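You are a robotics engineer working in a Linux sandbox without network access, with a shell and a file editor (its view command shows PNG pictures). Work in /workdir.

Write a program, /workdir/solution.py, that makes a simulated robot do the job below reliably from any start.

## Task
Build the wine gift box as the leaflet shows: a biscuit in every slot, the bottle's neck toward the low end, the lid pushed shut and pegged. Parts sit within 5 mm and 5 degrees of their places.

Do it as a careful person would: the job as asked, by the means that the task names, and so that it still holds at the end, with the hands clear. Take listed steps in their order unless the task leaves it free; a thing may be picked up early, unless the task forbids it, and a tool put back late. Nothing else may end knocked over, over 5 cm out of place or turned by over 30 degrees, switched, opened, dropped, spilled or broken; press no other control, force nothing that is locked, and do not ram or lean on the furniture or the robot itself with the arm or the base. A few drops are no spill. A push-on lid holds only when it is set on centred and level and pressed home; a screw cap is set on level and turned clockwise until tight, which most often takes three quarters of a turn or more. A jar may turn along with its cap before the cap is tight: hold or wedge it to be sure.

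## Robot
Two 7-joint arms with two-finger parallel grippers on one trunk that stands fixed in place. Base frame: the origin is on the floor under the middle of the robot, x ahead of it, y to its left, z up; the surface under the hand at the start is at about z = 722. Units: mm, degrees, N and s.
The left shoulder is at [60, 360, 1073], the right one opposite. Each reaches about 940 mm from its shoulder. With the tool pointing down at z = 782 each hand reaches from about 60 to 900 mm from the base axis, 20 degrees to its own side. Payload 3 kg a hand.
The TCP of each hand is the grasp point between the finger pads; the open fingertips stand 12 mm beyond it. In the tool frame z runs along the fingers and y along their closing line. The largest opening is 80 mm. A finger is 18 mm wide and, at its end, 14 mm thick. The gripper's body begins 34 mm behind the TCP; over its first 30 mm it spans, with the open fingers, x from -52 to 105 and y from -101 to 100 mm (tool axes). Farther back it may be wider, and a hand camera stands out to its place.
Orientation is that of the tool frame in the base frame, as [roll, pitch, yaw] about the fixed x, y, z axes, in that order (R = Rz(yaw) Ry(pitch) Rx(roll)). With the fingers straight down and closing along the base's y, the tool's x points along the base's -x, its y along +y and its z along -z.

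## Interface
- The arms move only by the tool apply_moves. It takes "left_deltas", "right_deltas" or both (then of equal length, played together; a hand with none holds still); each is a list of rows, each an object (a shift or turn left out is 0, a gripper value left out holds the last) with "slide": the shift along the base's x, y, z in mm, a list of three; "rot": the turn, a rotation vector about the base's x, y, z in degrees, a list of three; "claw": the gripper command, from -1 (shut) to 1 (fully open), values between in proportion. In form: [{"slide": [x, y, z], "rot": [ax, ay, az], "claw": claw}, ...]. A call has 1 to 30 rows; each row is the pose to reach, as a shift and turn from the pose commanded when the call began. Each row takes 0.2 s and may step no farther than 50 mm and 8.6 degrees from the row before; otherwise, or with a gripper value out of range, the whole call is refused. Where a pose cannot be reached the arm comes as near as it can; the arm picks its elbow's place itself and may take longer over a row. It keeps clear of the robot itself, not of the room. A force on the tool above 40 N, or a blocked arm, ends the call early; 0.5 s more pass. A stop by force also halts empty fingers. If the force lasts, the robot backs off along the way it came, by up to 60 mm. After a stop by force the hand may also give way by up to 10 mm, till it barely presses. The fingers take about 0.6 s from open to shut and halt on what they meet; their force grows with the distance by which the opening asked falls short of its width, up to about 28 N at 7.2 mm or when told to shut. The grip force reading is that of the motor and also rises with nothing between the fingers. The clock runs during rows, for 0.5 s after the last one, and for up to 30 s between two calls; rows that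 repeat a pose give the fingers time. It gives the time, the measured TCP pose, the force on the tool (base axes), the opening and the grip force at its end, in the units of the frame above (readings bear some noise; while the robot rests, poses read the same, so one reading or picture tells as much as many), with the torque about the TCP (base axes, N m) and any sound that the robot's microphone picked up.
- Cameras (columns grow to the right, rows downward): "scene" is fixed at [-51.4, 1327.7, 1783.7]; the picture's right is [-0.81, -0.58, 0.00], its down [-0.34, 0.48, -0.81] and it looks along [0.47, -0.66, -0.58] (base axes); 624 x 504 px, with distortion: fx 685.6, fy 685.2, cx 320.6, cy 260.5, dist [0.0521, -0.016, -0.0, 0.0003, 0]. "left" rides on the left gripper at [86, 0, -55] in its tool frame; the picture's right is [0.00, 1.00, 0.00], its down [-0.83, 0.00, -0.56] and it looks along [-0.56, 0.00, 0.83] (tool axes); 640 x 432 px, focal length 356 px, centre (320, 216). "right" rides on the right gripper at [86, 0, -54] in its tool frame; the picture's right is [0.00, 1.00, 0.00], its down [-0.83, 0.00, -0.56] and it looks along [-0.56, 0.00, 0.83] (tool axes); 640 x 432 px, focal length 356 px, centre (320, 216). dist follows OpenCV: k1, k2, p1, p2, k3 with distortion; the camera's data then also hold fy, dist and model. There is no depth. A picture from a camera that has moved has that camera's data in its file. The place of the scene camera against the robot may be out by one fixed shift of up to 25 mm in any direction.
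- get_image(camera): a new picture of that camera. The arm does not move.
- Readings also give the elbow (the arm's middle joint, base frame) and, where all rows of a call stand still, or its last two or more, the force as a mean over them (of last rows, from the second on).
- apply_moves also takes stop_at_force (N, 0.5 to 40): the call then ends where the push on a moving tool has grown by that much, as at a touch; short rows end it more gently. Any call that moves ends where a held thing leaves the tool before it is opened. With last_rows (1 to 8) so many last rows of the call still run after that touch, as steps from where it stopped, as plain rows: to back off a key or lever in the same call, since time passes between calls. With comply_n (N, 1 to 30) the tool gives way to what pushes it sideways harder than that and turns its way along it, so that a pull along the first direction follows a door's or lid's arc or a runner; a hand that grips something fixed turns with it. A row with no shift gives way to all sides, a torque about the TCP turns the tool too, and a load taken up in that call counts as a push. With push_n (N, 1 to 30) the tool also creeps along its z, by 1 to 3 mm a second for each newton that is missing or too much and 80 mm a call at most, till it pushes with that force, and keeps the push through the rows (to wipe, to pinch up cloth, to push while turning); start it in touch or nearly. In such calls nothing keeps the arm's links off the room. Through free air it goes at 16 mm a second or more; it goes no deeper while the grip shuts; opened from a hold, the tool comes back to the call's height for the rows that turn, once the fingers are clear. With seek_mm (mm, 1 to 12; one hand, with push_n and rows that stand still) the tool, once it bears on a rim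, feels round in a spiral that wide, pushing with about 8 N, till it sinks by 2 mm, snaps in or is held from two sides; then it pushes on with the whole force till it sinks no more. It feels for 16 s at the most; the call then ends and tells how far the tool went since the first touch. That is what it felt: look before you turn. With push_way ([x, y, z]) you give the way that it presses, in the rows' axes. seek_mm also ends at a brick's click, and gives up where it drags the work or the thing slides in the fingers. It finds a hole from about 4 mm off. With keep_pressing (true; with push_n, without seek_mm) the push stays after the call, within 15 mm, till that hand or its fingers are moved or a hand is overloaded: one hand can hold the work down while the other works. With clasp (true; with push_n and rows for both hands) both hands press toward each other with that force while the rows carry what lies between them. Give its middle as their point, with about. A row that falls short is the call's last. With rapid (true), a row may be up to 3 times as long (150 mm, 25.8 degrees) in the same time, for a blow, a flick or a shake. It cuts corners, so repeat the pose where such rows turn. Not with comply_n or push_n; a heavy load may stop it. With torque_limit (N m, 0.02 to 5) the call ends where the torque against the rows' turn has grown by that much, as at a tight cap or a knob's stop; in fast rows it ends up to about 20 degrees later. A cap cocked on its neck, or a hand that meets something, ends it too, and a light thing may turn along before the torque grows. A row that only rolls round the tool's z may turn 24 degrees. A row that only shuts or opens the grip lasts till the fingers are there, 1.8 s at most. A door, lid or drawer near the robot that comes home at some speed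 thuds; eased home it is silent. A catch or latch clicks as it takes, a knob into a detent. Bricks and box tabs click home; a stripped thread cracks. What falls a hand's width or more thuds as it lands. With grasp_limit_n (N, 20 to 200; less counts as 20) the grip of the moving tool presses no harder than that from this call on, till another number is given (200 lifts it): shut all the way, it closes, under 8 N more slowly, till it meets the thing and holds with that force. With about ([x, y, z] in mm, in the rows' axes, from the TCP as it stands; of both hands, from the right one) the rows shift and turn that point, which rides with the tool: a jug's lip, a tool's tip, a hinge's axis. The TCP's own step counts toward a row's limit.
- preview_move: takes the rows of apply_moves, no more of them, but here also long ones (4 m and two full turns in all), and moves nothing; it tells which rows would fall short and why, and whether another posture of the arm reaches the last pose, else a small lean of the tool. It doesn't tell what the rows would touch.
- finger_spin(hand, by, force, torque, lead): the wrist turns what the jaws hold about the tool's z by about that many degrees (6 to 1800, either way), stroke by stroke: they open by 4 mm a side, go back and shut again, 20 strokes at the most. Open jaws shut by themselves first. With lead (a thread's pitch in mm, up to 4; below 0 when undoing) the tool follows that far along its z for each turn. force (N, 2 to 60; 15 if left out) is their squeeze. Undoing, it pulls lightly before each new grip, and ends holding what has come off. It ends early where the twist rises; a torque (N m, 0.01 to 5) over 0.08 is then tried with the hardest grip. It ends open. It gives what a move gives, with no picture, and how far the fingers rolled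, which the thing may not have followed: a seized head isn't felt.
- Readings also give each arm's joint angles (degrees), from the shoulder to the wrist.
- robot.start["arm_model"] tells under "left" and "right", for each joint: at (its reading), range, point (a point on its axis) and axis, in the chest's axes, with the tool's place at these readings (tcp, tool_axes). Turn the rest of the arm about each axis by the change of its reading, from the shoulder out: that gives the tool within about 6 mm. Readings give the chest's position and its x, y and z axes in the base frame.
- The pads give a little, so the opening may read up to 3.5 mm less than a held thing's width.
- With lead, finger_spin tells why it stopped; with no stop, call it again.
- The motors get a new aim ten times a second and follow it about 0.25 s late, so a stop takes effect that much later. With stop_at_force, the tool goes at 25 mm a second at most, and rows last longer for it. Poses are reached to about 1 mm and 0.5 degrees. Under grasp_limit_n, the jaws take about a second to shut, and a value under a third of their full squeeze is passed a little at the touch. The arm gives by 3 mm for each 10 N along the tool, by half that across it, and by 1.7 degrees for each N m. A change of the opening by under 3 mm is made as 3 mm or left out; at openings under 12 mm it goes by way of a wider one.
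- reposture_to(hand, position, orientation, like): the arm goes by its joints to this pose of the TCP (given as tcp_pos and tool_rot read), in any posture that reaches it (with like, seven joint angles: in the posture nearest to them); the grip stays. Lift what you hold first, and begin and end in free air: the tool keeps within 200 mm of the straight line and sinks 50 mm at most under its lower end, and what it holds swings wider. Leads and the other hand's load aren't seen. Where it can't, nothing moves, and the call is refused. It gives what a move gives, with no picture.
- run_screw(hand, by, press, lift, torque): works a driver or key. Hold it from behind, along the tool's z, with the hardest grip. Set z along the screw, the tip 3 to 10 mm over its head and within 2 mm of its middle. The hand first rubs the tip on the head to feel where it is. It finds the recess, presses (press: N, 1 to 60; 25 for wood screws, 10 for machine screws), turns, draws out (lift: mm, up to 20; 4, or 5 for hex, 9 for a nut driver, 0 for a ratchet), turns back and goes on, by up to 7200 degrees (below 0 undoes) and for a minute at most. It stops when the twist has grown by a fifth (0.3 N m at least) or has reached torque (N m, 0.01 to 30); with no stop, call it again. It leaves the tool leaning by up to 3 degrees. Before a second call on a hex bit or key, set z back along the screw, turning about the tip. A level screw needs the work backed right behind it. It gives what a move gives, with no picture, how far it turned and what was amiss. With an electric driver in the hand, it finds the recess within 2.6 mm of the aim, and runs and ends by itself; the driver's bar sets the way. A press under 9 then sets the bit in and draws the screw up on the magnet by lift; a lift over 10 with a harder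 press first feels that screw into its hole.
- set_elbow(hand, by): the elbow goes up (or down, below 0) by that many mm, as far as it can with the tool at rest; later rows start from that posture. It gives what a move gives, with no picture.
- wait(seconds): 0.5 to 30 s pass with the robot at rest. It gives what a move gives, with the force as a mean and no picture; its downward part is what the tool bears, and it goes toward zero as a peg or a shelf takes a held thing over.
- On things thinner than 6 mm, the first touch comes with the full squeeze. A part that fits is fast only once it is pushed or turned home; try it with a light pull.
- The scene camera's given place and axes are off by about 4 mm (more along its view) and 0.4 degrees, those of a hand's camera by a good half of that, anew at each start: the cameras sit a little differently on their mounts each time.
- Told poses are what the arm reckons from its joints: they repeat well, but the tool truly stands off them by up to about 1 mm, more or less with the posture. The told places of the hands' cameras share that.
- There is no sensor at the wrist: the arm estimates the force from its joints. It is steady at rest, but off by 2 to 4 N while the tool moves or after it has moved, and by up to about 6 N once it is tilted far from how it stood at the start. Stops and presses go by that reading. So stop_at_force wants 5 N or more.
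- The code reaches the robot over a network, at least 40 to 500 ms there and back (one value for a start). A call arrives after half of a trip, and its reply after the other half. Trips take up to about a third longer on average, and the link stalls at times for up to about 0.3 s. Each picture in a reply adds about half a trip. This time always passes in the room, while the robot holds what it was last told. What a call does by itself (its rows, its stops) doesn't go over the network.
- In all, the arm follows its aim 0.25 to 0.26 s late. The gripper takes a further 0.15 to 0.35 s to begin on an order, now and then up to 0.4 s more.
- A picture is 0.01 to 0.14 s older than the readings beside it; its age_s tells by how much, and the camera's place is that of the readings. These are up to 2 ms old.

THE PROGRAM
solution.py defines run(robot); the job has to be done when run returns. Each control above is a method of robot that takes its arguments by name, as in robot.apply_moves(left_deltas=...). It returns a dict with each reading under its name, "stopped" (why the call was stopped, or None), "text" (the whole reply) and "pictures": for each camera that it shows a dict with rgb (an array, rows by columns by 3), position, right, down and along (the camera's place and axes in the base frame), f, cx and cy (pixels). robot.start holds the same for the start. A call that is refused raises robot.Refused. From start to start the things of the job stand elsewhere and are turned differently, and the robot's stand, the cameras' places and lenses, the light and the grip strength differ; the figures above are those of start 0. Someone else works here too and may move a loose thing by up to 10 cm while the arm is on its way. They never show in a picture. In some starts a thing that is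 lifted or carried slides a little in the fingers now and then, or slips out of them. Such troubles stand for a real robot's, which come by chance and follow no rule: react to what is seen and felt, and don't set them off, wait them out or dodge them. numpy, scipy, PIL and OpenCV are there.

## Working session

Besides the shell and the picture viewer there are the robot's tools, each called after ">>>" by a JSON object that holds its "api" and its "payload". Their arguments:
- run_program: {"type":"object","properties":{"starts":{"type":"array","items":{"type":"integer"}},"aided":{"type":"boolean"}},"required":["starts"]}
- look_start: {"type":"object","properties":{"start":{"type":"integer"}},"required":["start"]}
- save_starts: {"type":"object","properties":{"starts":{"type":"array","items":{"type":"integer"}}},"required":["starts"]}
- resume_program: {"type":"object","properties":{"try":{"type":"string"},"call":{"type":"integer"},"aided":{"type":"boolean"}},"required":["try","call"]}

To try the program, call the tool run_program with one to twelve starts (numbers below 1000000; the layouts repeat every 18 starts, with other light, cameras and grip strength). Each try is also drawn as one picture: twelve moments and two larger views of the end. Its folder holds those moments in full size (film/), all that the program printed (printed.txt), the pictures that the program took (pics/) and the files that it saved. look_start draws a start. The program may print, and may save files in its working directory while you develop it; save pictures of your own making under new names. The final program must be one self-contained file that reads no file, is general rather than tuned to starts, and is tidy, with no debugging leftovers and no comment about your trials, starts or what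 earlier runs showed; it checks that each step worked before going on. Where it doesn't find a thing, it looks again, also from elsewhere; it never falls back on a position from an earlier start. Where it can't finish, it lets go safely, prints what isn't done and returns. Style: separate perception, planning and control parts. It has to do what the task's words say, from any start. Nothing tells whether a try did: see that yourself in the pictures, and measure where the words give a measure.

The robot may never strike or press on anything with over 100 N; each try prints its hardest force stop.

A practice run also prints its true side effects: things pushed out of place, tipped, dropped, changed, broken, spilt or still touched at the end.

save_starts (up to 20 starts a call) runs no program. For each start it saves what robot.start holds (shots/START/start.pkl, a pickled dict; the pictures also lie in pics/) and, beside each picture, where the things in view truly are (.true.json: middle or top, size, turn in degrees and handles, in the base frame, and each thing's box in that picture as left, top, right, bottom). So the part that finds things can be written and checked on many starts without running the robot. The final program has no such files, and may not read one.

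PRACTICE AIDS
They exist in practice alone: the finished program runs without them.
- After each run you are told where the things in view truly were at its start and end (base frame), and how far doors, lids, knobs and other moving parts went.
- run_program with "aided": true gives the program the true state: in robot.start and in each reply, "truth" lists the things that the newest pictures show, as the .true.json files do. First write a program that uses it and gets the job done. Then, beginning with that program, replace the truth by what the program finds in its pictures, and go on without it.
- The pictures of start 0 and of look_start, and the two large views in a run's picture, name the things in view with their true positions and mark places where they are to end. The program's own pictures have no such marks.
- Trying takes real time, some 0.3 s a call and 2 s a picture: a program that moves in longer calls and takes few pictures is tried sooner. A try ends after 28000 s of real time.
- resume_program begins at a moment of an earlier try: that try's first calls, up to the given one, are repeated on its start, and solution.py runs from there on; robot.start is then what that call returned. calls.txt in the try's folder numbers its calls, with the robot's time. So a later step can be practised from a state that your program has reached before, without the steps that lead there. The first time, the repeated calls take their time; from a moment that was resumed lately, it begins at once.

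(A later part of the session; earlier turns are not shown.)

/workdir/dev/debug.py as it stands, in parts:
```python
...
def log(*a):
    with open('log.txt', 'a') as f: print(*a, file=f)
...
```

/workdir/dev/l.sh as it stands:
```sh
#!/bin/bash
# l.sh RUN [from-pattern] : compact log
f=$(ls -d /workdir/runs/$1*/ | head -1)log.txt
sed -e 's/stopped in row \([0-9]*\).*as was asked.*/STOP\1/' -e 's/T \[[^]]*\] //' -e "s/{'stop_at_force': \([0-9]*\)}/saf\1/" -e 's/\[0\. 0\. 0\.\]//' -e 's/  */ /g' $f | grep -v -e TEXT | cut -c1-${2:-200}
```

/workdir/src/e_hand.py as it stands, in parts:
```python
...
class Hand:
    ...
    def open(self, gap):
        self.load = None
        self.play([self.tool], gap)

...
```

>>> {"api": "run_program", "payload": {"starts": [71,72,73,74,75,76,77,78,79,80], "aided": true}}

```text
start 71: the program ran to its end; ended at 1076 s after 546 calls; force stops 0; side effects: none; picture: runs/031_start71/film.png
truly, at the start (base frame, mm): beech biscuit middle [675.0, 305.0, 749.0], turned 0.0 degrees; beech biscuit middle [675.0, 271.0, 749.0], turned 0.0 degrees; beech biscuit middle [675.0, 237.0, 749.0], turned 0.0 degrees; beech biscuit middle [675.0, 203.0, 749.0], turned 0.0 degrees; beech biscuit middle [675.0, 169.0, 749.0], turned 0.0 degrees; beech biscuit middle [675.0, 135.0, 749.0], turned 0.0 degrees; trimmed box side middle [725.0, 384.0, 779.0], turned 0.0 degrees; trimmed box side middle [725.0, 439.0, 779.0], turned 0.0 degrees; tall box end middle [650.0, 498.0, 779.0], turned 0.0 degrees; low box end middle [800.0, 498.0, 771.0], turned 0.0 degrees; walnut body yoke middle [650.0, 555.0, 754.0], turned 0.0 degrees; walnut neck yoke middle [800.0, 555.0, 761.0], turned 0.0 degrees; small wine bottle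 middle [725.0, -25.0, 769.0], turned 0.0 degrees; thin pine lid middle [725.0, -145.0, 759.0], turned 0.0 degrees; red lid peg middle [681.0, 347.0, 750.0], turned 170.0 degrees; gift box parts board middle [725.0, 190.0, 743.0], turned -90.0 degrees
truly, at the end (base frame, mm): trimmed box side middle [723.0, 188.0, 797.0], turned -89.0 degrees; trimmed box side middle [834.0, 190.0, 797.0], turned 91.0 degrees; tall box end middle [777.0, 325.0, 797.0], turned 1.0 degrees; low box end middle [780.0, 53.0, 789.0], turned 1.0 degrees; thin pine lid middle [778.0, 182.0, 838.0], turned -89.0 degrees; red lid peg middle [780.0, 54.0, 834.0], turned -159.0 degrees; gift box parts board middle [725.0, 190.0, 743.0], turned -90.0 degrees
Trying again: the biscuit 4 slipped out of the fingers.
Trying again: the neck yoke slipped out of the fingers.
Stopped: the low end is not seen in its place on the finished box. Not done: last_check.
real 1410 calls 546 pictures 157

start 72: the program ran to its end; ended at 992 s after 511 calls; force stops 0; side effects: none; picture: runs/031_start72/film.png
truly, at the start (base frame, mm): beech biscuit middle [675.0, 305.0, 749.0], turned 0.0 degrees; beech biscuit middle [675.0, 271.0, 749.0], turned 0.0 degrees; beech biscuit middle [675.0, 237.0, 749.0], turned 0.0 degrees; beech biscuit middle [675.0, 203.0, 749.0], turned 0.0 degrees; beech biscuit middle [675.0, 169.0, 749.0], turned 0.0 degrees; beech biscuit middle [675.0, 135.0, 749.0], turned 0.0 degrees; trimmed box side middle [725.0, 384.0, 779.0], turned 0.0 degrees; trimmed box side middle [725.0, 439.0, 779.0], turned 0.0 degrees; tall box end middle [650.0, 498.0, 779.0], turned 0.0 degrees; low box end middle [800.0, 498.0, 771.0], turned 0.0 degrees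; walnut body yoke middle [650.0, 555.0, 754.0], turned 0.0 degrees; walnut neck yoke middle [800.0, 555.0, 761.0], turned 0.0 degrees; small wine bottle middle [725.0, -25.0, 769.0], turned 0.0 degrees; thin pine lid middle [725.0, -145.0, 759.0], turned 0.0 degrees; red lid peg middle [673.0, 56.0, 750.0], turned 46.0 degrees; gift box parts board middle [725.0, 190.0, 743.0], turned -90.0 degrees
truly, at the end (base frame, mm): trimmed box side middle [723.0, 189.0, 797.0], turned -90.0 degrees; trimmed box side middle [834.0, 190.0, 797.0], turned 90.0 degrees; tall box end middle [778.0, 325.0, 797.0], turned 1.0 degrees; low box end middle [779.0, 54.0, 789.0], turned 0.0 degrees; thin pine lid middle [778.0, 182.0, 838.0], turned -90.0 degrees; red lid peg middle [779.0, 54.0, 834.0], turned 46.0 degrees; gift box parts board middle [725.0, 190.0, 743.0], turned -90.0 degrees
Stopped: the low end is not seen in its place on the finished box. Not done: last_check.
real 1337 calls 511 pictures 150

start 73: the program ran to its end; ended at 882 s after 511 calls; force stops 0; side effects: none; picture: runs/031_start73/film.png
truly, at the start (base frame, mm): beech biscuit middle [675.0, 305.0, 749.0], turned 0.0 degrees; beech biscuit middle [675.0, 271.0, 749.0], turned 0.0 degrees; beech biscuit middle [675.0, 237.0, 749.0], turned 0.0 degrees; beech biscuit middle [675.0, 203.0, 749.0], turned 0.0 degrees; beech biscuit middle [675.0, 169.0, 749.0], turned 0.0 degrees; beech biscuit middle [675.0, 135.0, 749.0], turned 0.0 degrees; trimmed box side middle [725.0, 384.0, 779.0], turned 0.0 degrees; trimmed box side middle [725.0, 439.0, 779.0], turned 0.0 degrees; tall box end middle [650.0, 498.0, 779.0], turned 0.0 degrees; low box end middle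 [800.0, 498.0, 771.0], turned 0.0 degrees; walnut body yoke middle [650.0, 555.0, 754.0], turned 0.0 degrees; walnut neck yoke middle [800.0, 555.0, 761.0], turned 0.0 degrees; small wine bottle middle [725.0, -25.0, 769.0], turned 0.0 degrees; thin pine lid middle [725.0, -145.0, 759.0], turned 0.0 degrees; red lid peg middle [569.0, 295.0, 750.0], turned 144.0 degrees; gift box parts board middle [725.0, 190.0, 743.0], turned -90.0 degrees
truly, at the end (base frame, mm): trimmed box side middle [723.0, 188.0, 797.0], turned -90.0 degrees; trimmed box side middle [833.0, 188.0, 797.0], turned 90.0 degrees; tall box end middle [778.0, 325.0, 797.0], turned 0.0 degrees; low box end middle [778.0, 54.0, 789.0], turned 0.0 degrees; thin pine lid middle [778.0, 182.0, 838.0], turned -90.0 degrees; red lid peg middle [778.0, 53.0, 834.0], turned 145.0 degrees; gift box parts board middle [725.0, 190.0, 743.0], turned -90.0 degrees
Stopped: the low end is not seen in its place on the finished box. Not done: last_check.
real 1265 calls 511 pictures 150

start 74: the program ran to its end; ended at 995 s after 560 calls; force stops 0; side effects: none; picture: runs/031_start74/film.png
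truly, at the start (base frame, mm): beech biscuit middle [675.0, 305.0, 749.0], turned 0.0 degrees; beech biscuit middle [675.0, 271.0, 749.0], turned 0.0 degrees; beech biscuit middle [675.0, 237.0, 749.0], turned 0.0 degrees; beech biscuit middle [675.0, 203.0, 749.0], turned 0.0 degrees; beech biscuit middle [675.0, 169.0, 749.0], turned 0.0 degrees; beech biscuit middle [675.0, 135.0, 749.0], turned 0.0 degrees; trimmed box side middle [725.0, 384.0, 779.0], turned 0.0 degrees; trimmed box side middle [725.0, 439.0, 779.0], turned 0.0 degrees; tall box end middle [650.0, 498.0, 779.0], turned 0.0 degrees; low box end middle [800.0, 498.0, 771.0], turned 0.0 degrees; walnut body yoke middle [650.0, 555.0, 754.0], turned 0.0 degrees; walnut neck yoke middle [800.0, 555.0, 761.0], turned 0.0 degrees; small wine bottle middle [725.0, -25.0, 769.0], turned 0.0 degrees; thin pine lid middle [725.0, -145.0, 759.0], turned 0.0 degrees; red lid peg middle [883.0, 151.0, 750.0], turned 0.0 degrees; gift box parts board middle [725.0, 190.0, 743.0], turned -90.0 degrees
truly, at the end (base frame, mm): trimmed box side middle [721.0, 191.0, 797.0], turned -90.0 degrees; trimmed box side middle [831.0, 190.0, 797.0], turned 90.0 degrees; tall box end middle [777.0, 326.0, 797.0], turned 0.0 degrees; low box end middle [776.0, 55.0, 789.0], turned 0.0 degrees; thin pine lid middle [776.0, 182.0, 838.0], turned -90.0 degrees; red lid peg middle [777.0, 54.0, 834.0], turned -149.0 degrees; gift box parts board middle [725.0, 190.0, 743.0], turned -90.0 degrees
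Trying again: the biscuit 5 slipped out of the fingers.
Stopped: the low end is not seen in its place on the finished box. Not done: last_check.
real 1397 calls 560 pictures 158

start 75: the program ran to its end; ended at 957 s after 512 calls; force stops 0; side effects: none; picture: runs/031_start75/film.png
truly, at the start (base frame, mm): beech biscuit middle [675.0, 305.0, 749.0], turned 0.0 degrees; beech biscuit middle [675.0, 271.0, 749.0], turned 0.0 degrees; beech biscuit middle [675.0, 237.0, 749.0], turned 0.0 degrees; beech biscuit middle [675.0, 203.0, 749.0], turned 0.0 degrees; beech biscuit middle [675.0, 169.0, 749.0], turned 0.0 degrees; beech biscuit middle [675.0, 135.0, 749.0], turned 0.0 degrees; trimmed box side middle [725.0, 384.0, 779.0], turned 0.0 degrees; trimmed box side middle [725.0, 439.0, 779.0], turned 0.0 degrees; tall box end middle [650.0, 498.0, 779.0], turned 0.0 degrees; low box end middle [800.0, 498.0, 771.0], turned 0.0 degrees; walnut body yoke middle [650.0, 555.0, 754.0], turned 0.0 degrees; walnut neck yoke middle [800.0, 555.0, 761.0], turned 0.0 degrees; small wine bottle middle [725.0, -25.0, 769.0], turned 0.0 degrees; thin pine lid middle [725.0, -145.0, 759.0], turned 0.0 degrees; red lid peg middle [566.0, 148.0, 750.0], turned -95.0 degrees; gift box parts board middle [725.0, 190.0, 743.0], turned -90.0 degrees
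truly, at the end (base frame, mm): trimmed box side middle [723.0, 190.0, 797.0], turned -90.0 degrees; trimmed box side middle [833.0, 189.0, 797.0], turned 90.0 degrees; tall box end middle [778.0, 326.0, 797.0], turned 0.0 degrees; low box end middle [777.0, 54.0, 789.0], turned 0.0 degrees; thin pine lid middle [778.0, 182.0, 838.0], turned -90.0 degrees; red lid peg middle [777.0, 54.0, 834.0], turned -97.0 degrees; gift box parts board middle [725.0, 190.0, 743.0], turned -90.0 degrees
Stopped: the low end is not seen in its place on the finished box. Not done: last_check.
real 1320 calls 512 pictures 150

start 76: the program ran to its end; ended at 1108 s after 532 calls; force stops 0; side effects: none; picture: runs/031_start76/film.png
truly, at the start (base frame, mm): beech biscuit middle [675.0, 305.0, 749.0], turned 0.0 degrees; beech biscuit middle [675.0, 271.0, 749.0], turned 0.0 degrees; beech biscuit middle [675.0, 237.0, 749.0], turned 0.0 degrees; beech biscuit middle [675.0, 203.0, 749.0], turned 0.0 degrees; beech biscuit middle [675.0, 169.0, 749.0], turned 0.0 degrees; beech biscuit middle [675.0, 135.0, 749.0], turned 0.0 degrees; trimmed box side middle [725.0, 384.0, 779.0], turned 0.0 degrees; trimmed box side middle [725.0, 439.0, 779.0], turned 0.0 degrees; tall box end middle [650.0, 498.0, 779.0], turned 0.0 degrees; low box end middle [800.0, 498.0, 771.0], turned 0.0 degrees; walnut body yoke middle [650.0, 555.0, 754.0], turned 0.0 degrees; walnut neck yoke middle [800.0, 555.0, 761.0], turned 0.0 degrees; small wine bottle middle [725.0, -25.0, 769.0], turned 0.0 degrees; thin pine lid middle [725.0, -145.0, 759.0], turned 0.0 degrees; red lid peg middle [561.0, 213.0, 738.0], turned -6.0 degrees; gift box parts board middle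 [725.0, 190.0, 743.0], turned -90.0 degrees
truly, at the end (base frame, mm): trimmed box side middle [725.0, 189.0, 797.0], turned -90.0 degrees; trimmed box side middle [836.0, 189.0, 797.0], turned 90.0 degrees; tall box end middle [781.0, 325.0, 797.0], turned 0.0 degrees; low box end middle [780.0, 54.0, 789.0], turned 0.0 degrees; thin pine lid middle [780.0, 182.0, 838.0], turned -90.0 degrees; red lid peg middle [780.0, 54.0, 834.0], turned -6.0 degrees; gift box parts board middle [725.0, 190.0, 743.0], turned -90.0 degrees
Stopped: the low end is not seen in its place on the finished box. Not done: last_check.
real 1483 calls 532 pictures 152

start 77: the program ran to its end; ended at 1113 s after 596 calls; force stops 0; side effects: none; picture: runs/031_start77/film.png
truly, at the start (base frame, mm): beech biscuit middle [675.0, 305.0, 749.0], turned 0.0 degrees; beech biscuit middle [675.0, 271.0, 749.0], turned 0.0 degrees; beech biscuit middle [675.0, 237.0, 749.0], turned 0.0 degrees; beech biscuit middle [675.0, 203.0, 749.0], turned 0.0 degrees; beech biscuit middle [675.0, 169.0, 749.0], turned 0.0 degrees; beech biscuit middle [675.0, 135.0, 749.0], turned 0.0 degrees; trimmed box side middle [725.0, 384.0, 779.0], turned 0.0 degrees; trimmed box side middle [725.0, 439.0, 779.0], turned 0.0 degrees; tall box end middle [650.0, 498.0, 779.0], turned 0.0 degrees; low box end middle [800.0, 498.0, 771.0], turned 0.0 degrees; walnut body yoke middle [650.0, 555.0, 754.0], turned 0.0 degrees; walnut neck yoke middle [800.0, 555.0, 761.0], turned 0.0 degrees; small wine bottle middle [725.0, -25.0, 769.0], turned 0.0 degrees; thin pine lid middle [725.0, -145.0, 759.0], turned 0.0 degrees; red lid peg middle [594.0, 239.0, 750.0], turned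 -139.0 degrees; gift box parts board middle [725.0, 190.0, 743.0], turned -90.0 degrees
truly, at the end (base frame, mm): trimmed box side middle [723.0, 190.0, 797.0], turned -90.0 degrees; trimmed box side middle [834.0, 188.0, 797.0], turned 90.0 degrees; tall box end middle [780.0, 326.0, 797.0], turned 0.0 degrees; low box end middle [778.0, 55.0, 789.0], turned -1.0 degrees; thin pine lid middle [779.0, 183.0, 838.0], turned -90.0 degrees; red lid peg middle [778.0, 55.0, 834.0], turned -142.0 degrees; gift box parts board middle [725.0, 190.0, 743.0], turned -90.0 degrees
Trying again: the low end slipped out of the fingers.
Trying again: the body yoke slipped out of the fingers.
Trying again: the body yoke slipped out of the fingers.
Stopped: the low end is not seen in its place on the finished box. Not done: last_check.
real 1578 calls 596 pictures 168

start 78: the program ran to its end; ended at 1090 s after 514 calls; force stops 0; side effects: none; picture: runs/031_start78/film.png
truly, at the start (base frame, mm): beech biscuit middle [675.0, 305.0, 749.0], turned 0.0 degrees; beech biscuit middle [675.0, 271.0, 749.0], turned 0.0 degrees; beech biscuit middle [675.0, 237.0, 749.0], turned 0.0 degrees; beech biscuit middle [675.0, 203.0, 749.0], turned 0.0 degrees; beech biscuit middle [675.0, 169.0, 749.0], turned 0.0 degrees; beech biscuit middle [675.0, 135.0, 749.0], turned 0.0 degrees; trimmed box side middle [725.0, 384.0, 779.0], turned 0.0 degrees; trimmed box side middle [725.0, 439.0, 779.0], turned 0.0 degrees; tall box end middle [650.0, 498.0, 779.0], turned 0.0 degrees; low box end middle [800.0, 498.0, 771.0], turned 0.0 degrees; walnut body yoke middle [650.0, 555.0, 754.0], turned 0.0 degrees; walnut neck yoke middle [800.0, 555.0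, 761.0], turned 0.0 degrees; small wine bottle middle [725.0, -25.0, 769.0], turned 0.0 degrees; thin pine lid middle [725.0, -145.0, 759.0], turned 0.0 degrees; red lid peg middle [619.0, 156.0, 750.0], turned -57.0 degrees; gift box parts board middle [725.0, 190.0, 743.0], turned -90.0 degrees
truly, at the end (base frame, mm): trimmed box side middle [723.0, 188.0, 797.0], turned -90.0 degrees; trimmed box side middle [833.0, 189.0, 797.0], turned 90.0 degrees; tall box end middle [778.0, 324.0, 797.0], turned 0.0 degrees; low box end middle [778.0, 53.0, 789.0], turned 0.0 degrees; thin pine lid middle [777.0, 181.0, 838.0], turned -90.0 degrees; red lid peg middle [778.0, 53.0, 834.0], turned -57.0 degrees; gift box parts board middle [725.0, 190.0, 743.0], turned -90.0 degrees
Stopped: the low end is not seen in its place on the finished box. Not done: last_check.
real 1448 calls 514 pictures 150

start 79: the program ran to its end; ended at 479 s after 179 calls; force stops 0; side effects: none; picture: runs/031_start79/film.png
truly, at the start (base frame, mm): beech biscuit middle [675.0, 305.0, 749.0], turned 0.0 degrees; beech biscuit middle [675.0, 271.0, 749.0], turned 0.0 degrees; beech biscuit middle [675.0, 237.0, 749.0], turned 0.0 degrees; beech biscuit middle [675.0, 203.0, 749.0], turned 0.0 degrees; beech biscuit middle [675.0, 169.0, 749.0], turned 0.0 degrees; beech biscuit middle [675.0, 135.0, 749.0], turned 0.0 degrees; trimmed box side middle [725.0, 384.0, 779.0], turned 0.0 degrees; trimmed box side middle [725.0, 439.0, 779.0], turned 0.0 degrees; tall box end middle [650.0, 498.0, 779.0], turned 0.0 degrees; low box end middle [800.0, 498.0, 771.0], turned 0.0 degrees; walnut body yoke middle [650.0, 555.0, 754.0], turned 0.0 degrees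; walnut neck yoke middle [800.0, 555.0, 761.0], turned 0.0 degrees; small wine bottle middle [725.0, -25.0, 769.0], turned 0.0 degrees; thin pine lid middle [725.0, -145.0, 759.0], turned 0.0 degrees; red lid peg middle [560.0, 193.0, 738.0], turned -136.0 degrees
truly, at the end (base frame, mm): beech biscuit middle [675.0, 305.0, 749.0], turned 0.0 degrees; beech biscuit middle [675.0, 271.0, 749.0], turned 0.0 degrees; beech biscuit middle [675.0, 237.0, 749.0], turned 0.0 degrees; beech biscuit middle [695.0, 463.0, 736.0], turned 174.0 degrees; beech biscuit middle [777.0, 54.0, 751.0], turned 0.0 degrees; beech biscuit middle [831.0, 104.0, 751.0], turned -90.0 degrees; trimmed box side middle [681.0, 669.0, 767.0], turned 0.0 degrees; trimmed box side middle [725.0, 438.0, 779.0], turned 0.0 degrees; tall box end middle [650.0, 498.0, 779.0], turned 0.0 degrees; low box end middle [800.0, 498.0, 771.0], turned 0.0 degrees; walnut body yoke middle [650.0, 555.0, 754.0], turned 0.0 degrees; walnut neck yoke middle [800.0, 555.0, 761.0], turned 0.0 degrees; small wine bottle middle [725.0, -25.0, 769.0], turned 0.0 degrees; thin pine lid middle [725.0, -145.0, 759.0], turned 0.0 degrees; red lid peg middle [560.0, 193.0, 738.0], turned -136.0 degrees; gift box parts board middle [725.0, 190.0, 743.0], turned -90.0 degrees
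Trying again: the biscuit 3 slipped out of the fingers.
Trying again: there is no way to take the biscuit 3.
Trying again: there is no way to take the biscuit 3.
Trying again: there is no way to take the biscuit 3.
Trying again: there is no way to take the biscuit 3.
Trying again: there is no way to take the biscuit 3.
Stopped: the biscuit 3 could not be put in its place. Not done: biscuit_3, biscuit_4, biscuit_5, biscuit_6, far_side, near_side, tall_end, low_end, body_yoke, neck_yoke, bottle, start_lid, shut_lid, peg, last_check.
real 612 calls 179 pictures 43

start 80: the program ran to its end; ended at 848 s after 511 calls; force stops 0; side effects: none; picture: runs/031_start80/film.png
truly, at the start (base frame, mm): beech biscuit middle [675.0, 305.0, 749.0], turned 0.0 degrees; beech biscuit middle [675.0, 271.0, 749.0], turned 0.0 degrees; beech biscuit middle [675.0, 237.0, 749.0], turned 0.0 degrees; beech biscuit middle [675.0, 203.0, 749.0], turned 0.0 degrees; beech biscuit middle [675.0, 169.0, 749.0], turned 0.0 degrees; beech biscuit middle [675.0, 135.0, 749.0], turned 0.0 degrees; trimmed box side middle [725.0, 384.0, 779.0], turned 0.0 degrees; trimmed box side middle [725.0, 439.0, 779.0], turned 0.0 degrees; tall box end middle [650.0, 498.0, 779.0], turned 0.0 degrees; low box end middle [800.0, 498.0, 771.0], turned 0.0 degrees; walnut body yoke middle [650.0, 555.0, 754.0], turned 0.0 degrees; walnut neck yoke middle [800.0, 555.0, 761.0], turned 0.0 degrees; small wine bottle middle [725.0, -25.0, 769.0], turned 0.0 degrees; thin pine lid middle [725.0, -145.0, 759.0], turned 0.0 degrees; red lid peg middle [567.0, 125.0, 750.0], turned -17.0 degrees
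truly, at the end (base frame, mm): trimmed box side middle [723.0, 189.0, 797.0], turned -90.0 degrees; trimmed box side middle [834.0, 189.0, 797.0], turned 90.0 degrees; tall box end middle [779.0, 325.0, 797.0], turned 0.0 degrees; low box end middle [779.0, 54.0, 789.0], turned 0.0 degrees; thin pine lid middle [778.0, 182.0, 838.0], turned -90.0 degrees; red lid peg middle [778.0, 54.0, 834.0], turned -16.0 degrees; gift box parts board middle [725.0, 190.0, 743.0], turned -90.0 degrees
Stopped: the low end is not seen in its place on the finished box. Not done: last_check.
real 1180 calls 511 pictures 150
```

```bash
cd /workdir; bash dev/l.sh 031_start79 400 | sed -n '/== biscuit_2/,$p' | cut -c1-220 | head -60; for s in 71 72 73 74 75 76 77 78 80; do sed -n '/== peg/,$p' runs/031_start$s/log.txt | grep "fit " | sed -e 's/ doubt \[[^]]*\]//' | awk '{printf "%s | ", $0}' | tr -s ' ' | cut -c1-330; echo; done
```

```text
== biscuit_2 at call 107 t=215.4 real 270
grip biscuit 3 [675.27 203.31 763.77 0. 0. -0.14] [723.48 105.77 766.07 0. -0. -90.38]
#109 t219.3 l n9 [-101.29 148.57 -15.53] [0. 0. 0.42] -0.55 -> [675.3 203.4 799.3] lag [0. 0.1 0.5] [179.9 -0.1 179.9] F [ 0.9 0.8 -0.6] gap 18.4 0.0 q4,7 106.8 23.7 
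#110 picture 27 left
 fingers [ 0.28 4. -0.26 4. ]
 fit biscuit 3 [-0.15 0.02 -0.14 0. 0. -0.34] doubt [2.44 0.07 0.73 0. 0. 0.33] 15/15
 truth (675, 305, 749, 0, 2) (675, 271, 749, 0, 2) (675, 237, 749, 0, 2) (675, 203, 749, 0, 2) (777, 55, 751, 0, 3) (831, 104, 751, -90, 2)
#111 t221.2 l n2 [ -0.15 0.02 -19.14] [-0. 0. -0.34] -> [675.1 204. 780.1] lag [-0. 0.7 0.5] [179.9 -0.1 179.4] F [ 2.3 -1.5 0.9] gap 18.4 0.0 q4,7 106.1 23.6 
#112 t223.4 l n6 [ 0. 0. -16.] saf12 -> [675.4 202.9 763.9] lag [ 0.3 -0.4 0.3] [179.9 -0.1 179.4] F [ 0.1 0.1 -0.5] gap 18.4 0.1 q4,7 105.2 23.9 
#113 t224.6 l n1 [0. 0. 0.] -1.0 -> [675.4 203.1 764. ] lag [ 0.3 -0.2 0.4] [179.9 -0.1 179.5] F [ 0.1 0.3 -0.4] gap 3.1 23.1 q4,7 105.3 24.0 
#114 t225.9 l n2 [0. 0. 0.] -> [675.4 203.1 764. ] lag [ 0.3 -0.2 0.4] [179.9 -0.1 179.5] F [ 0.2 0.4 -0.2] gap 3.1 22.6 q4,7 105.3 24.0 
#115 t228.0 l n6 [ 0. 0. 25.] -> [675.3 203.3 789.3] lag [ 0.2 -0. 0.7] [180. -0.1 179.4] F [-0.6 0.9 -1.2] gap 3.1 23.3 q4,7 106.4 23.3 
#116 t232.4 l n22 [ 48.36 -97.85 -0.69] [ 0.08 0.08 -89.9 ] -> [718.8 114.5 788.5] lag [-179.8 -0.3 97.6] F [ 1.9 1.9 -0.9] gap 0.0 17.4 q4,7 86.4 -45.7 stopped in row 18 (left hand): the held thing left the tool; the co
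>> Trying again: the biscuit 3 slipped out of the fingers.
#117 t234.4 l n6 [ 0. 0. 30.] -> [718.3 114.6 818.3] lag [-0.5 0.1 -0.2] [-179.8 -0.3 97.6] F [ 0.1 1.3 -2.4] gap 0.0 17.0 q4,7 87.6 -46.3 
#119 t238.4 l n12 [-37.4 15.21 133.73] [ 3.17 2.26 61.95] 1.0 -> [681.2 129.5 951.7] lag [-0.2 -0.2 -0.5] [179.7 -3.9 159.6] F [ 1.8 0.2 -1.6] gap 79.9 0.1 q4,7 94.9 7.7 
#120 picture 28 left
#122 t242.8 l n11 [-13.22 -42.49 -4.27] [ 0.41 -5.15 49.97] 1.0 -> [668.4 87.3 947.4] lag [ 0.2 0.1 -0.6] [-180. 1.1 -150.4] F [0.6 1.8 0. ] gap 79.9 0.1 q4,7 98.9 59.6 
#123 picture 29 left
 fit find biscuit 3 [712.78 129.95 764.15 -0.65 0. -85.75] doubt [0.7 0.89 1.75 1.03 0.99 0.68] 45/96
 fit find biscuit 3 [710.53 128.15 752.99 -1.22 1.43 166.87] doubt [0.29 0.25 0.7 1.15 1.21 0.63] 56/80
 truth (675, 305, 749, 0, 2) (675, 271, 749, 0, 2) (675, 237, 749, 0, 2) (711, 128, 753, -103, 83) (777, 55, 751, 0, 3) (831, 104, 751, -90, 2)
grip biscuit 3 [710.2 127.98 764.28 1.22 -1.43 -13.13] [685.81 428.29 834.87 90.14 90. 0. ]
#125 t252.7 l n10 [ 42.03 40.76 -148.68] [ 1.3 -0.25 -42.69] 0.95 -> [710.4 127.7 799.1] lag [ 0.2 -0.3 -0.2] [178.7 1.4 166.7] F [-0.9 -0.1 -0.3] gap 79.9 0.1 q4,7 92.8 19.3 
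#126 picture 30 left
 fingers [-0.35 4. 0.14 4. ]
 fit biscuit 3 [-0.97 -0.21 -0.1 -0. -0. 0.33] doubt [0.51 0.33 0.69 0. 0. 0.61] 11/20
 truth (675, 305, 749, 0, 2) (675, 271, 749, 0, 2) (675, 237, 749, 0, 2) (711, 128, 753, -103, 83) (777, 55, 751, 0, 3) (831, 104, 751, -90, 2)
#127 t254.6 l n2 [ -0.99 0.01 -19.13] [-0.01 -0. 0.33] -> [708.5 127.7 780.1] lag [-0.7 -0.3 -0.1] [178.7 1.5 167.3] F [1.5 0.3 0.2] gap 79.9 0.1 q4,7 92.6 20.2 
#128 t256.7 l n6 [ 0. 0. -16.] [ 0. 0. -0.] saf12 -> [708.9 127.3 763.7] lag [-0.3 -0.7 -0.5] [178.7 1.5 167.2] F [1.3 1.3 1.5] gap 79.9 0.1 q4,7 91.6 20.4 
#129 t257.9 l n2 [ 0. 0. -3.] saf8 -> [709. 127.3 763.5] lag [-0.2 -0.7 2.3] [178.9 1.5 167.2] F [-0.9 2.2 6.5] gap 79.9 0.0 q4,7 91.6 20.2 
#130 t259.2 l n2 [0. 0. 2.35] -> [708.9 127.4 763.6] lag [-0.3 -0.6 0.1] [178.8 1.4 167.2] F [1.2 1.6 1.8] gap 79.9 0.0 q4,7 91.6 20.3 
#131 t261.2 l n1 [0. 0. 0.] -1.0 -> [709. 127.3 763.6] lag [-0.2 -0.7 0.1] [178.7 1.5 167.2] F [0.8 0.5 0.3] gap 54.7 22.7 q4,7 91.6 20.3 
#132 t262.4 l n2 [0. 0. 0.] -> [709. 127.3 763.6] lag [-0.2 -0.7 0.1] [178.7 1.5 167.2] F [0.8 0.5 0.2] gap 54.7 23.2 q4,7 91.6 20.3 
#133 t264.5 l n6 [ 0. 0. 25.] -> [709.3 128. 788.8] lag [0.1 0. 0.3] [178.8 1.5 167.2] F [ 0.4 0.9 -2.2] gap 54.7 22.5 q4,7 92.8 19.8 
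#134 t271.8 l n30 [-13.76 176.96 55.88] [ 44.27 36.03 -34.36] -> [695.9 304.6 844.2] lag [ 0.5 -0.3 -0.2] [153.2 -50.4 141.7] F [1.7 0.4 0.5] gap 54.7 23.3 q4,7 74.4 -17.0 
#135 t276.2 l n18 [ -9.64 123.87 -0.45] [ 30.99 25.22 -24.05] -> [686.2 428.9 844.2] lag [0.4 0.1 0.3] [161.3 -90. 108.6] F [ 2.5 -0.1 1.9] gap 54.7 23.5 q4,7 90.2 -34.6 
#136 t278.5 l n6 [ -0. 0. -12.] saf8 -> [686. 428.9 836.6] lag [0.2 0.1 0. ] [128.4 -90. 141.5] F [3.7 0. 2.7] gap 54.7 23.1 q4,7 89.6 -34.3 STOP6
#137 t279.7 l n1 [0. 0. 0.] 0.6499999999999999 -> [685.9 428.9 836.5] lag [ 0.1 0.1 -0.1] [-24.4 -90. -65.7] F [3.7 0.2 1.8] gap 65.6 0.1 q4,7 89.6 -34.3 
#138 t282.0 l n7 [ 0. 0. 50.] -> [686.1 428.7 886.6] lag [ 0.3 -0.1 0. ] [140.8 -90. 129.2] F [ 2.1 -0.1 1.6] gap 65.6 0.0 q4,7 93.7 -36.8 
#140 t287.7 l n20 [-39.91 6.52 65.63] [-62.98 -71.32 76.73] 1.0 -> [646.2 435.1 952.2] lag [ 0.3 -0.2 -0. ] [ 180. -4. -172.9] F [1.3 1.5 0.5] gap 79.6 0.0 q4,7 113.3 0.5 
#141 picture 31 left
#143 t291.9 l n11 [ 8.09 -43.73 -4.27] [ 2.75 -4.37 49.97] 1.0 -> [654.2 391.2 947. ] lag [ 0.2 -0.4 -1. ] [-180. 0.8 -122.7] F [ 1.7 2.6 -1.6] gap 79.6 0.0 q4,7 116.6 54.6 
#144 picture 32 left
 fit find biscuit 3 [733.29 511.93 836.65 -0.75 -0.01 0.26] doubt [0.78 0.33 0.42 0.86 0.96 0.76] 40/88
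 fit find biscuit 3 [781.24 501.29 825.12 -0.45 -0.01 115.44] doubt [0.26 0.94 0.56 0.78 1.31 1.15] 34/80
 truth (675, 305, 749, 0, 2) (675, 271, 749, 0, 2) (675, 237, 749, 0, 2) (695, 463, 736, 174, 90) (777, 54, 751, 0, 3) (831, 104, 751, -90, 2)
#146 t305.2 l n17 [-9.88 87.67 0. ] [ -0. 0. -100.] 1.0 -> [644.2 479.4 947.3] lag [ 0.1 0.1 -0.7] [-179.7 1.1 137.4] F [ 0.4 -0.2 -0.2] gap 79.6 0.1 q4,7 116.2 -53.4 
#147 picture 33 left
 fit find biscuit 3 [756.84 341.14 759.41 0.03 -0.01 0.06] doubt [0.76 0.26 0.42 0.84 0.89 0.74] 58/128
 fit find biscuit 3 [694.56 463.09 735.58 -0.48 -0.19 84.81] doubt [0.12 0.32 0.47 1.05 1.45 0.49] 44/44
 truth (675, 305, 749, 0, 2) (675, 271, 749, 0, 2) (675, 237, 749, 0, 2) (695, 463, 736, 174, 90) (777, 54, 751, 0, 3) (831, 104, 751, -90, 2)
>> Trying again: there is no way to take the biscuit 3.
#148 t332.0 l n6 [ 0. 0. 30.] -> [644.1 479.3 977.4] lag [-0. 0. -0.6] [-179.7 1.1 137.4] F [ 0.9 0.9 -1.2] gap 79.6 0.0 q4,7 115.0 -53.7 
#150 t335.7 l n11 [ 10.67 -21.82 -25.73] [ 1.53 4.97 51.94] 1.0 -> [654.7 457.8 952.1] lag [-0.1 0.3 -0.1] [-179.8 -4.1 -170.9] F [ 1.4 1.3 -1.1] gap 79.6 0.0 q4,7 110.5 0.1 
#151 picture 34 left
#153 t339.9 l n11 [ 9.6 -43.42 -4.27] [ 2.9 -4.27 49.97] 1.0 -> [664.3 413.9 947.4] lag [-0.1 -0.1 -0.6] [-179.9 1. -121. ] F [ 0.6 1.7 -1.8] gap 79.6 0.0 q4,7 114.1 53.7 
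#154 picture 35 left
 fit find biscuit 3 [758.4 547.54 752.18 -0.04 0.17 160.59] doubt [0.83 0.97 1.26 1.12 0.98 1.28] 34/88
 fit find biscuit 3 [688.03 462.38 742.28 -0.15 0.13 90.68] doubt [0.21 0.74 1.36 1.37 1.49 1.07] 27/40
 fit far side [-0.7 -1.87 -1.81 -0.15 0.3 -0.43] 209/213 | fit near side [-0.26 1. -1.42 0.1 -0.15 -0.3 ] 299/300 | fit tall end [ 1.73 0.47 -0.94 0.02 0.2 0.13] 96/101 | fit low end [0. 0. 0. 0. 0. 0.] 0/0 | 

 fit far side [-0.17 -0.26 -0.1 -0.23 0.02 -0.06] 212/303 | fit near side [ 0.28 -0.37 -0.39 -0.08 -0.13 0.09] 299/299 | fit tall end [ 0.37 0.74 -1.05 0.18 0.03 0.16] 98/101 | fit low end [-0. 0. 0. 0. -0. -0.] 0/0 | 

 fit far side [-0.13 0.79 0.04 -0.08 0.15 -0.15] 211/303 | fit near side [-0.35 -0.76 -0.58 -0.18 -0.15 -0.1 ] 299/299 | fit tall end [-0.03 0.53 -0.52 -0.06 -0.04 -0.15] 99/101 | fit low end [ 0. -0. 0. 0. 0. 0.] 0/0 | 

 fit far side [ 0.15 -0.37 0.02 -0.42 0.16 -0.26] 210/303 | fit near side [-0.81 -0.08 -0.47 -0.14 -0.02 -0.12] 296/296 | fit tall end [ 0.23 1.01 -0.75 -0.08 0.37 0.09] 98/101 | fit low end [ 0. 0. 0. -0. 0. 0.] 0/0 | 

 fit far side [-0.24 -0.33 0.14 -0.23 0.17 -0.17] 210/303 | fit near side [ 0.16 -0.23 -0.24 -0.07 -0.13 0.05] 300/300 | fit tall end [-0.44 0.76 -0.28 0.05 0.06 -0.01] 95/101 | fit low end [ 0. 0. 0. 0. -0. -0.] 0/0 | 

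 fit far side [-0.31 0.06 0.11 -0.28 0.07 0.05] 212/303 | fit near side [ 0.31 -0.72 -0.28 -0.18 -0.13 0.06] 297/297 | fit tall end [-0.83 0.08 -0.22 -0.05 0.14 0.05] 100/102 | fit low end [-0. 0. 0. 0. 0. 0.] 0/0 | 

 fit far side [-0.75 1.84 1.41 -0.14 0.24 0.07] 200/303 | fit near side [ 0.4 -1.08 -0.42 -0.08 -0.11 0.2 ] 288/288 | fit tall end [-0.76 0.54 -0.87 0.01 -0.31 -0.07] 88/88 | fit low end [-0. 0. 0. -0. 0. 0.] 0/0 | 

 fit far side [-0.03 0.08 0.66 -0.45 -0.01 0.14] 210/303 | fit near side [-0.07 -1.03 0.18 -0.36 -0.05 0.06] 298/298 | fit tall end [ 0.06 0.52 -0.16 0.07 0.07 -0.03] 96/100 | fit low end [ 0. 0. 0. -0. -0. 0.] 0/0 | 

 fit far side [-0.52 -1.01 -1.34 -0.1 0.37 -0.21] 208/237 | fit near side [-0.28 -0.66 -0.36 -0.57 0.02 -0.12] 300/301 | fit tall end [ 0.57 0.3 -0.36 -0.02 -0.14 0.07] 102/106 | fit low end [ 0. 0. 0. -0. -0. -0.] 0/0 | 
```

View /workdir/runs/031_start79/film.png

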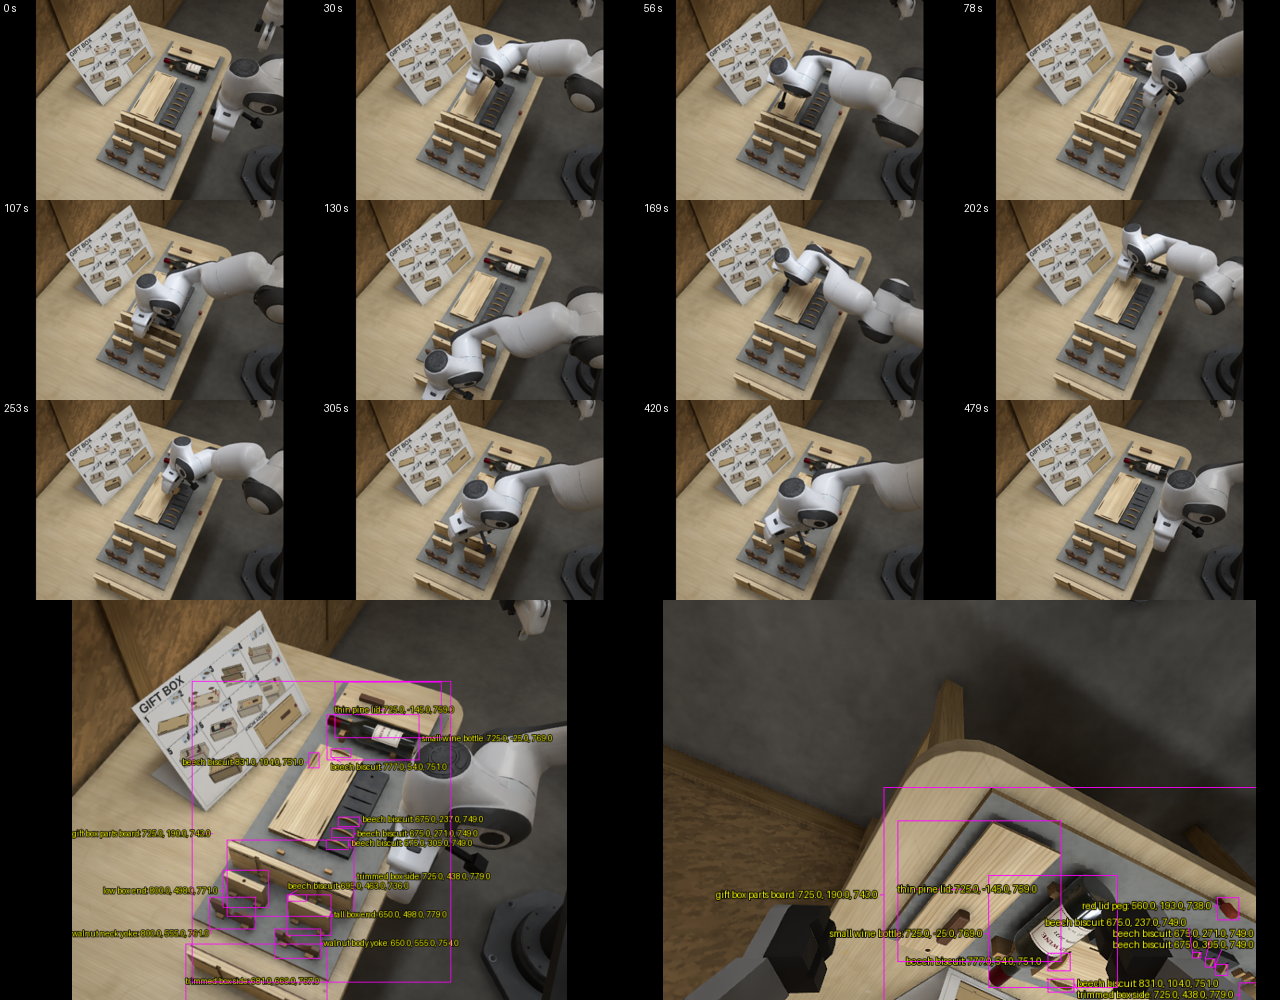

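```bash
cd /workdir; cat > /tmp/t2.py <<'E'
import re,glob
for f in sorted(glob.glob('/workdir/runs/0[23]*/log.txt')):
    L=open(f).read().splitlines()
    for i,l in enumerate(L):
        if l.startswith('grip biscuit'):
            nums=[float(x) for x in re.findall(r'-?\d+\.?\d*',l.split('[',1)[1])]
            if nums[8]>800:
                tr=[m for m in L[i:i+45] if 'truth' in m]
                def near(m,x,y):
                    T=[tuple(map(float,t.split(','))) for t in re.findall(r'\(([^)]*)\)',m)]
                    return min(T,key=lambda t:(t[0]-x)**2+(t[1]-y)**2) if T else None
                j=next((k for k in range(i,min(i+60,len(L))) if 'saf8' in L[k] or "'stop_at_force': 8" in L[k] and ' 83' in L[k]),None)
                print(f.split('/')[-2],'from',near(tr[0],*nums[:2]) if tr else None,'est',nums[3:5],'perch',nums[6:9],'->',near(tr[1],nums[6],nums[7]+9) if len(tr)>1 else None)
E
python3 /tmp/t2.py
```

```text
Traceback (most recent call last):
  File "/tmp/t2.py", line 7, in <module>
    if nums[8]>800:
       ~~~~^^^
IndexError: list index out of range
```

```bash
cd /workdir; sed -i 's/if nums\[8\]>800/if len(nums)>8 and nums[8]>800/' /tmp/t2.py; python3 /tmp/t2.py | sed 's/\.0,/,/g; s/\.0)/)/g'
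```

```text
028_start51 from (698, 129, 761, -13, 5) est [-0.49, -0.09] perch [684.15, 428.9, 834.59] -> (675, 305, 749, 0, 2)
028_start52 from (731, 138, 754, -23, 90) est [-0.71, -24.88] perch [685.49, 426.11, 838.33] -> (675, 305, 749, 0, 2)
028_start52 from (759, 151, 754, 14, 90) est [0.57, 0.17] perch [685.5, 428.79, 835.37] -> (685, 436, 835, 0, 5)
028_start54 from (749, 130, 754, -42, 90) est [0.14, 0.11] perch [601.27, 429.9, 835.42] -> (602, 440, 835, 180, 175)
028_start54 from (715, 107, 754, -11, 91) est [-1.08, -0.04] perch [686.27, 429.63, 835.42] -> (687, 438, 835, -177, 5)
028_start54 from (723, 283, 754, -4, 90) est [-0.13, -0.09] perch [686.27, 429.63, 835.42] -> (686, 440, 835, -180, 5)
028_start55 from (699, 180, 753, -32, 88) est [0.43, 0.53] perch [684.94, 429.07, 834.87] -> (684, 439, 835, -2, 5)
028_start55 from (783, 249, 754, 46, 90) est [0.75, 0.15] perch [684.94, 429.07, 834.87] -> (686, 438, 835, 0, 175)
029_start56 from (684, 160, 752, -22, 90) est [0, 0.13] perch [685.71, 428.99, 835.15] -> (672, 439, 835, -1, 175)
029_start57 from (678, 214, 752, -6, 90) est [-0.09, 0.14] perch [684.03, 427.78, 834.55] -> (683, 438, 835, 0, 5)
029_start57 from (772, 345, 736, 4, 90) est [0.64, 12.53] perch [599.05, 416.21, 838.09] -> (675, 305, 749, 0, 2)
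029_start57 from (772, 345, 736, 4, 90) est [0.24, 12.06] perch [599.05, 416.21, 838.09] -> (675, 305, 749, 0, 2)
029_start57 from (772, 345, 736, 4, 90) est [-0.13, 12.19] perch [599.05, 416.21, 838.09] -> None
029_start58 from (715, 107, 754, -7, 91) est [-1.66, -0.24] perch [685.8, 427.78, 835.83] -> (675, 305, 749, 0, 2)
029_start58 from (688, 109, 752, -7, 90) est [0.06, 0.04] perch [685.8, 427.78, 835.83] -> (675, 305, 749, 0, 2)
029_start58 from (697, 108, 752, -16, 90) est [-0.1, -0.11] perch [685.8, 427.78, 835.83] -> (675, 305, 749, 0, 2)
029_start59 from (677, 144, 752, -5, 90) est [-0.06, -0.14] perch [683.72, 427.67, 834.21] -> (686, 438, 835, 180, 175)
029_start59 from (715, 102, 754, -1, 90) est [-0.37, -0.02] perch [683.72, 427.67, 834.21] -> (710, 428, 745, 1, 167)
029_start60 from (758, 129, 754, -30, 90) est [-0.38, 0.19] perch [685, 427.65, 835.38] -> (675, 305, 749, 0, 2)
029_start60 from (759, 129, 754, -31, 90) est [0.22, 0.29] perch [600, 427.65, 835.38] -> (600, 438, 835, -179, 175)
029_start61 from (812, 115, 754, -64, 90) est [-0.52, -0.83] perch [599.78, 427.46, 835.39] -> (601, 440, 835, 180, 175)
029_start61 from (686, 144, 752, -3, 90) est [0.11, 0.03] perch [684.78, 427.64, 835.39] -> (686, 439, 835, -180, 5)
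029_start61 from (719, 260, 754, 23, 90) est [0.05, -0.16] perch [684.78, 427.64, 835.39] -> (686, 439, 835, 0, 5)
029_start61 from (776, 360, 741, -2, 121) est [-0.21, -0.32] perch [684.78, 427.64, 835.39] -> (776, 360, 741, -2, 121)
029_start61 from (776, 360, 741, -2, 121) est [0.34, -0.45] perch [684.78, 427.64, 835.39] -> (776, 360, 741, -2, 121)
029_start61 from (776, 360, 741, -2, 121) est [-0.36, -0.21] perch [684.78, 427.64, 835.39] -> (776, 360, 741, -2, 121)
029_start61 from (776, 360, 741, -2, 121) est [-0.43, -0.25] perch [684.78, 427.64, 835.39] -> (679, 417, 741, -150, 122)
030_start69 from (696, 133, 752, -68, 90) est [-0.01, -12.13] perch [684.6, 426.31, 836.51] -> (684, 440, 835, -180, 5)
031_start79 from (711, 128, 753, -103, 83) est [1.22, -1.43] perch [685.81, 428.29, 834.87] -> (695, 463, 736, 174, 90)
```

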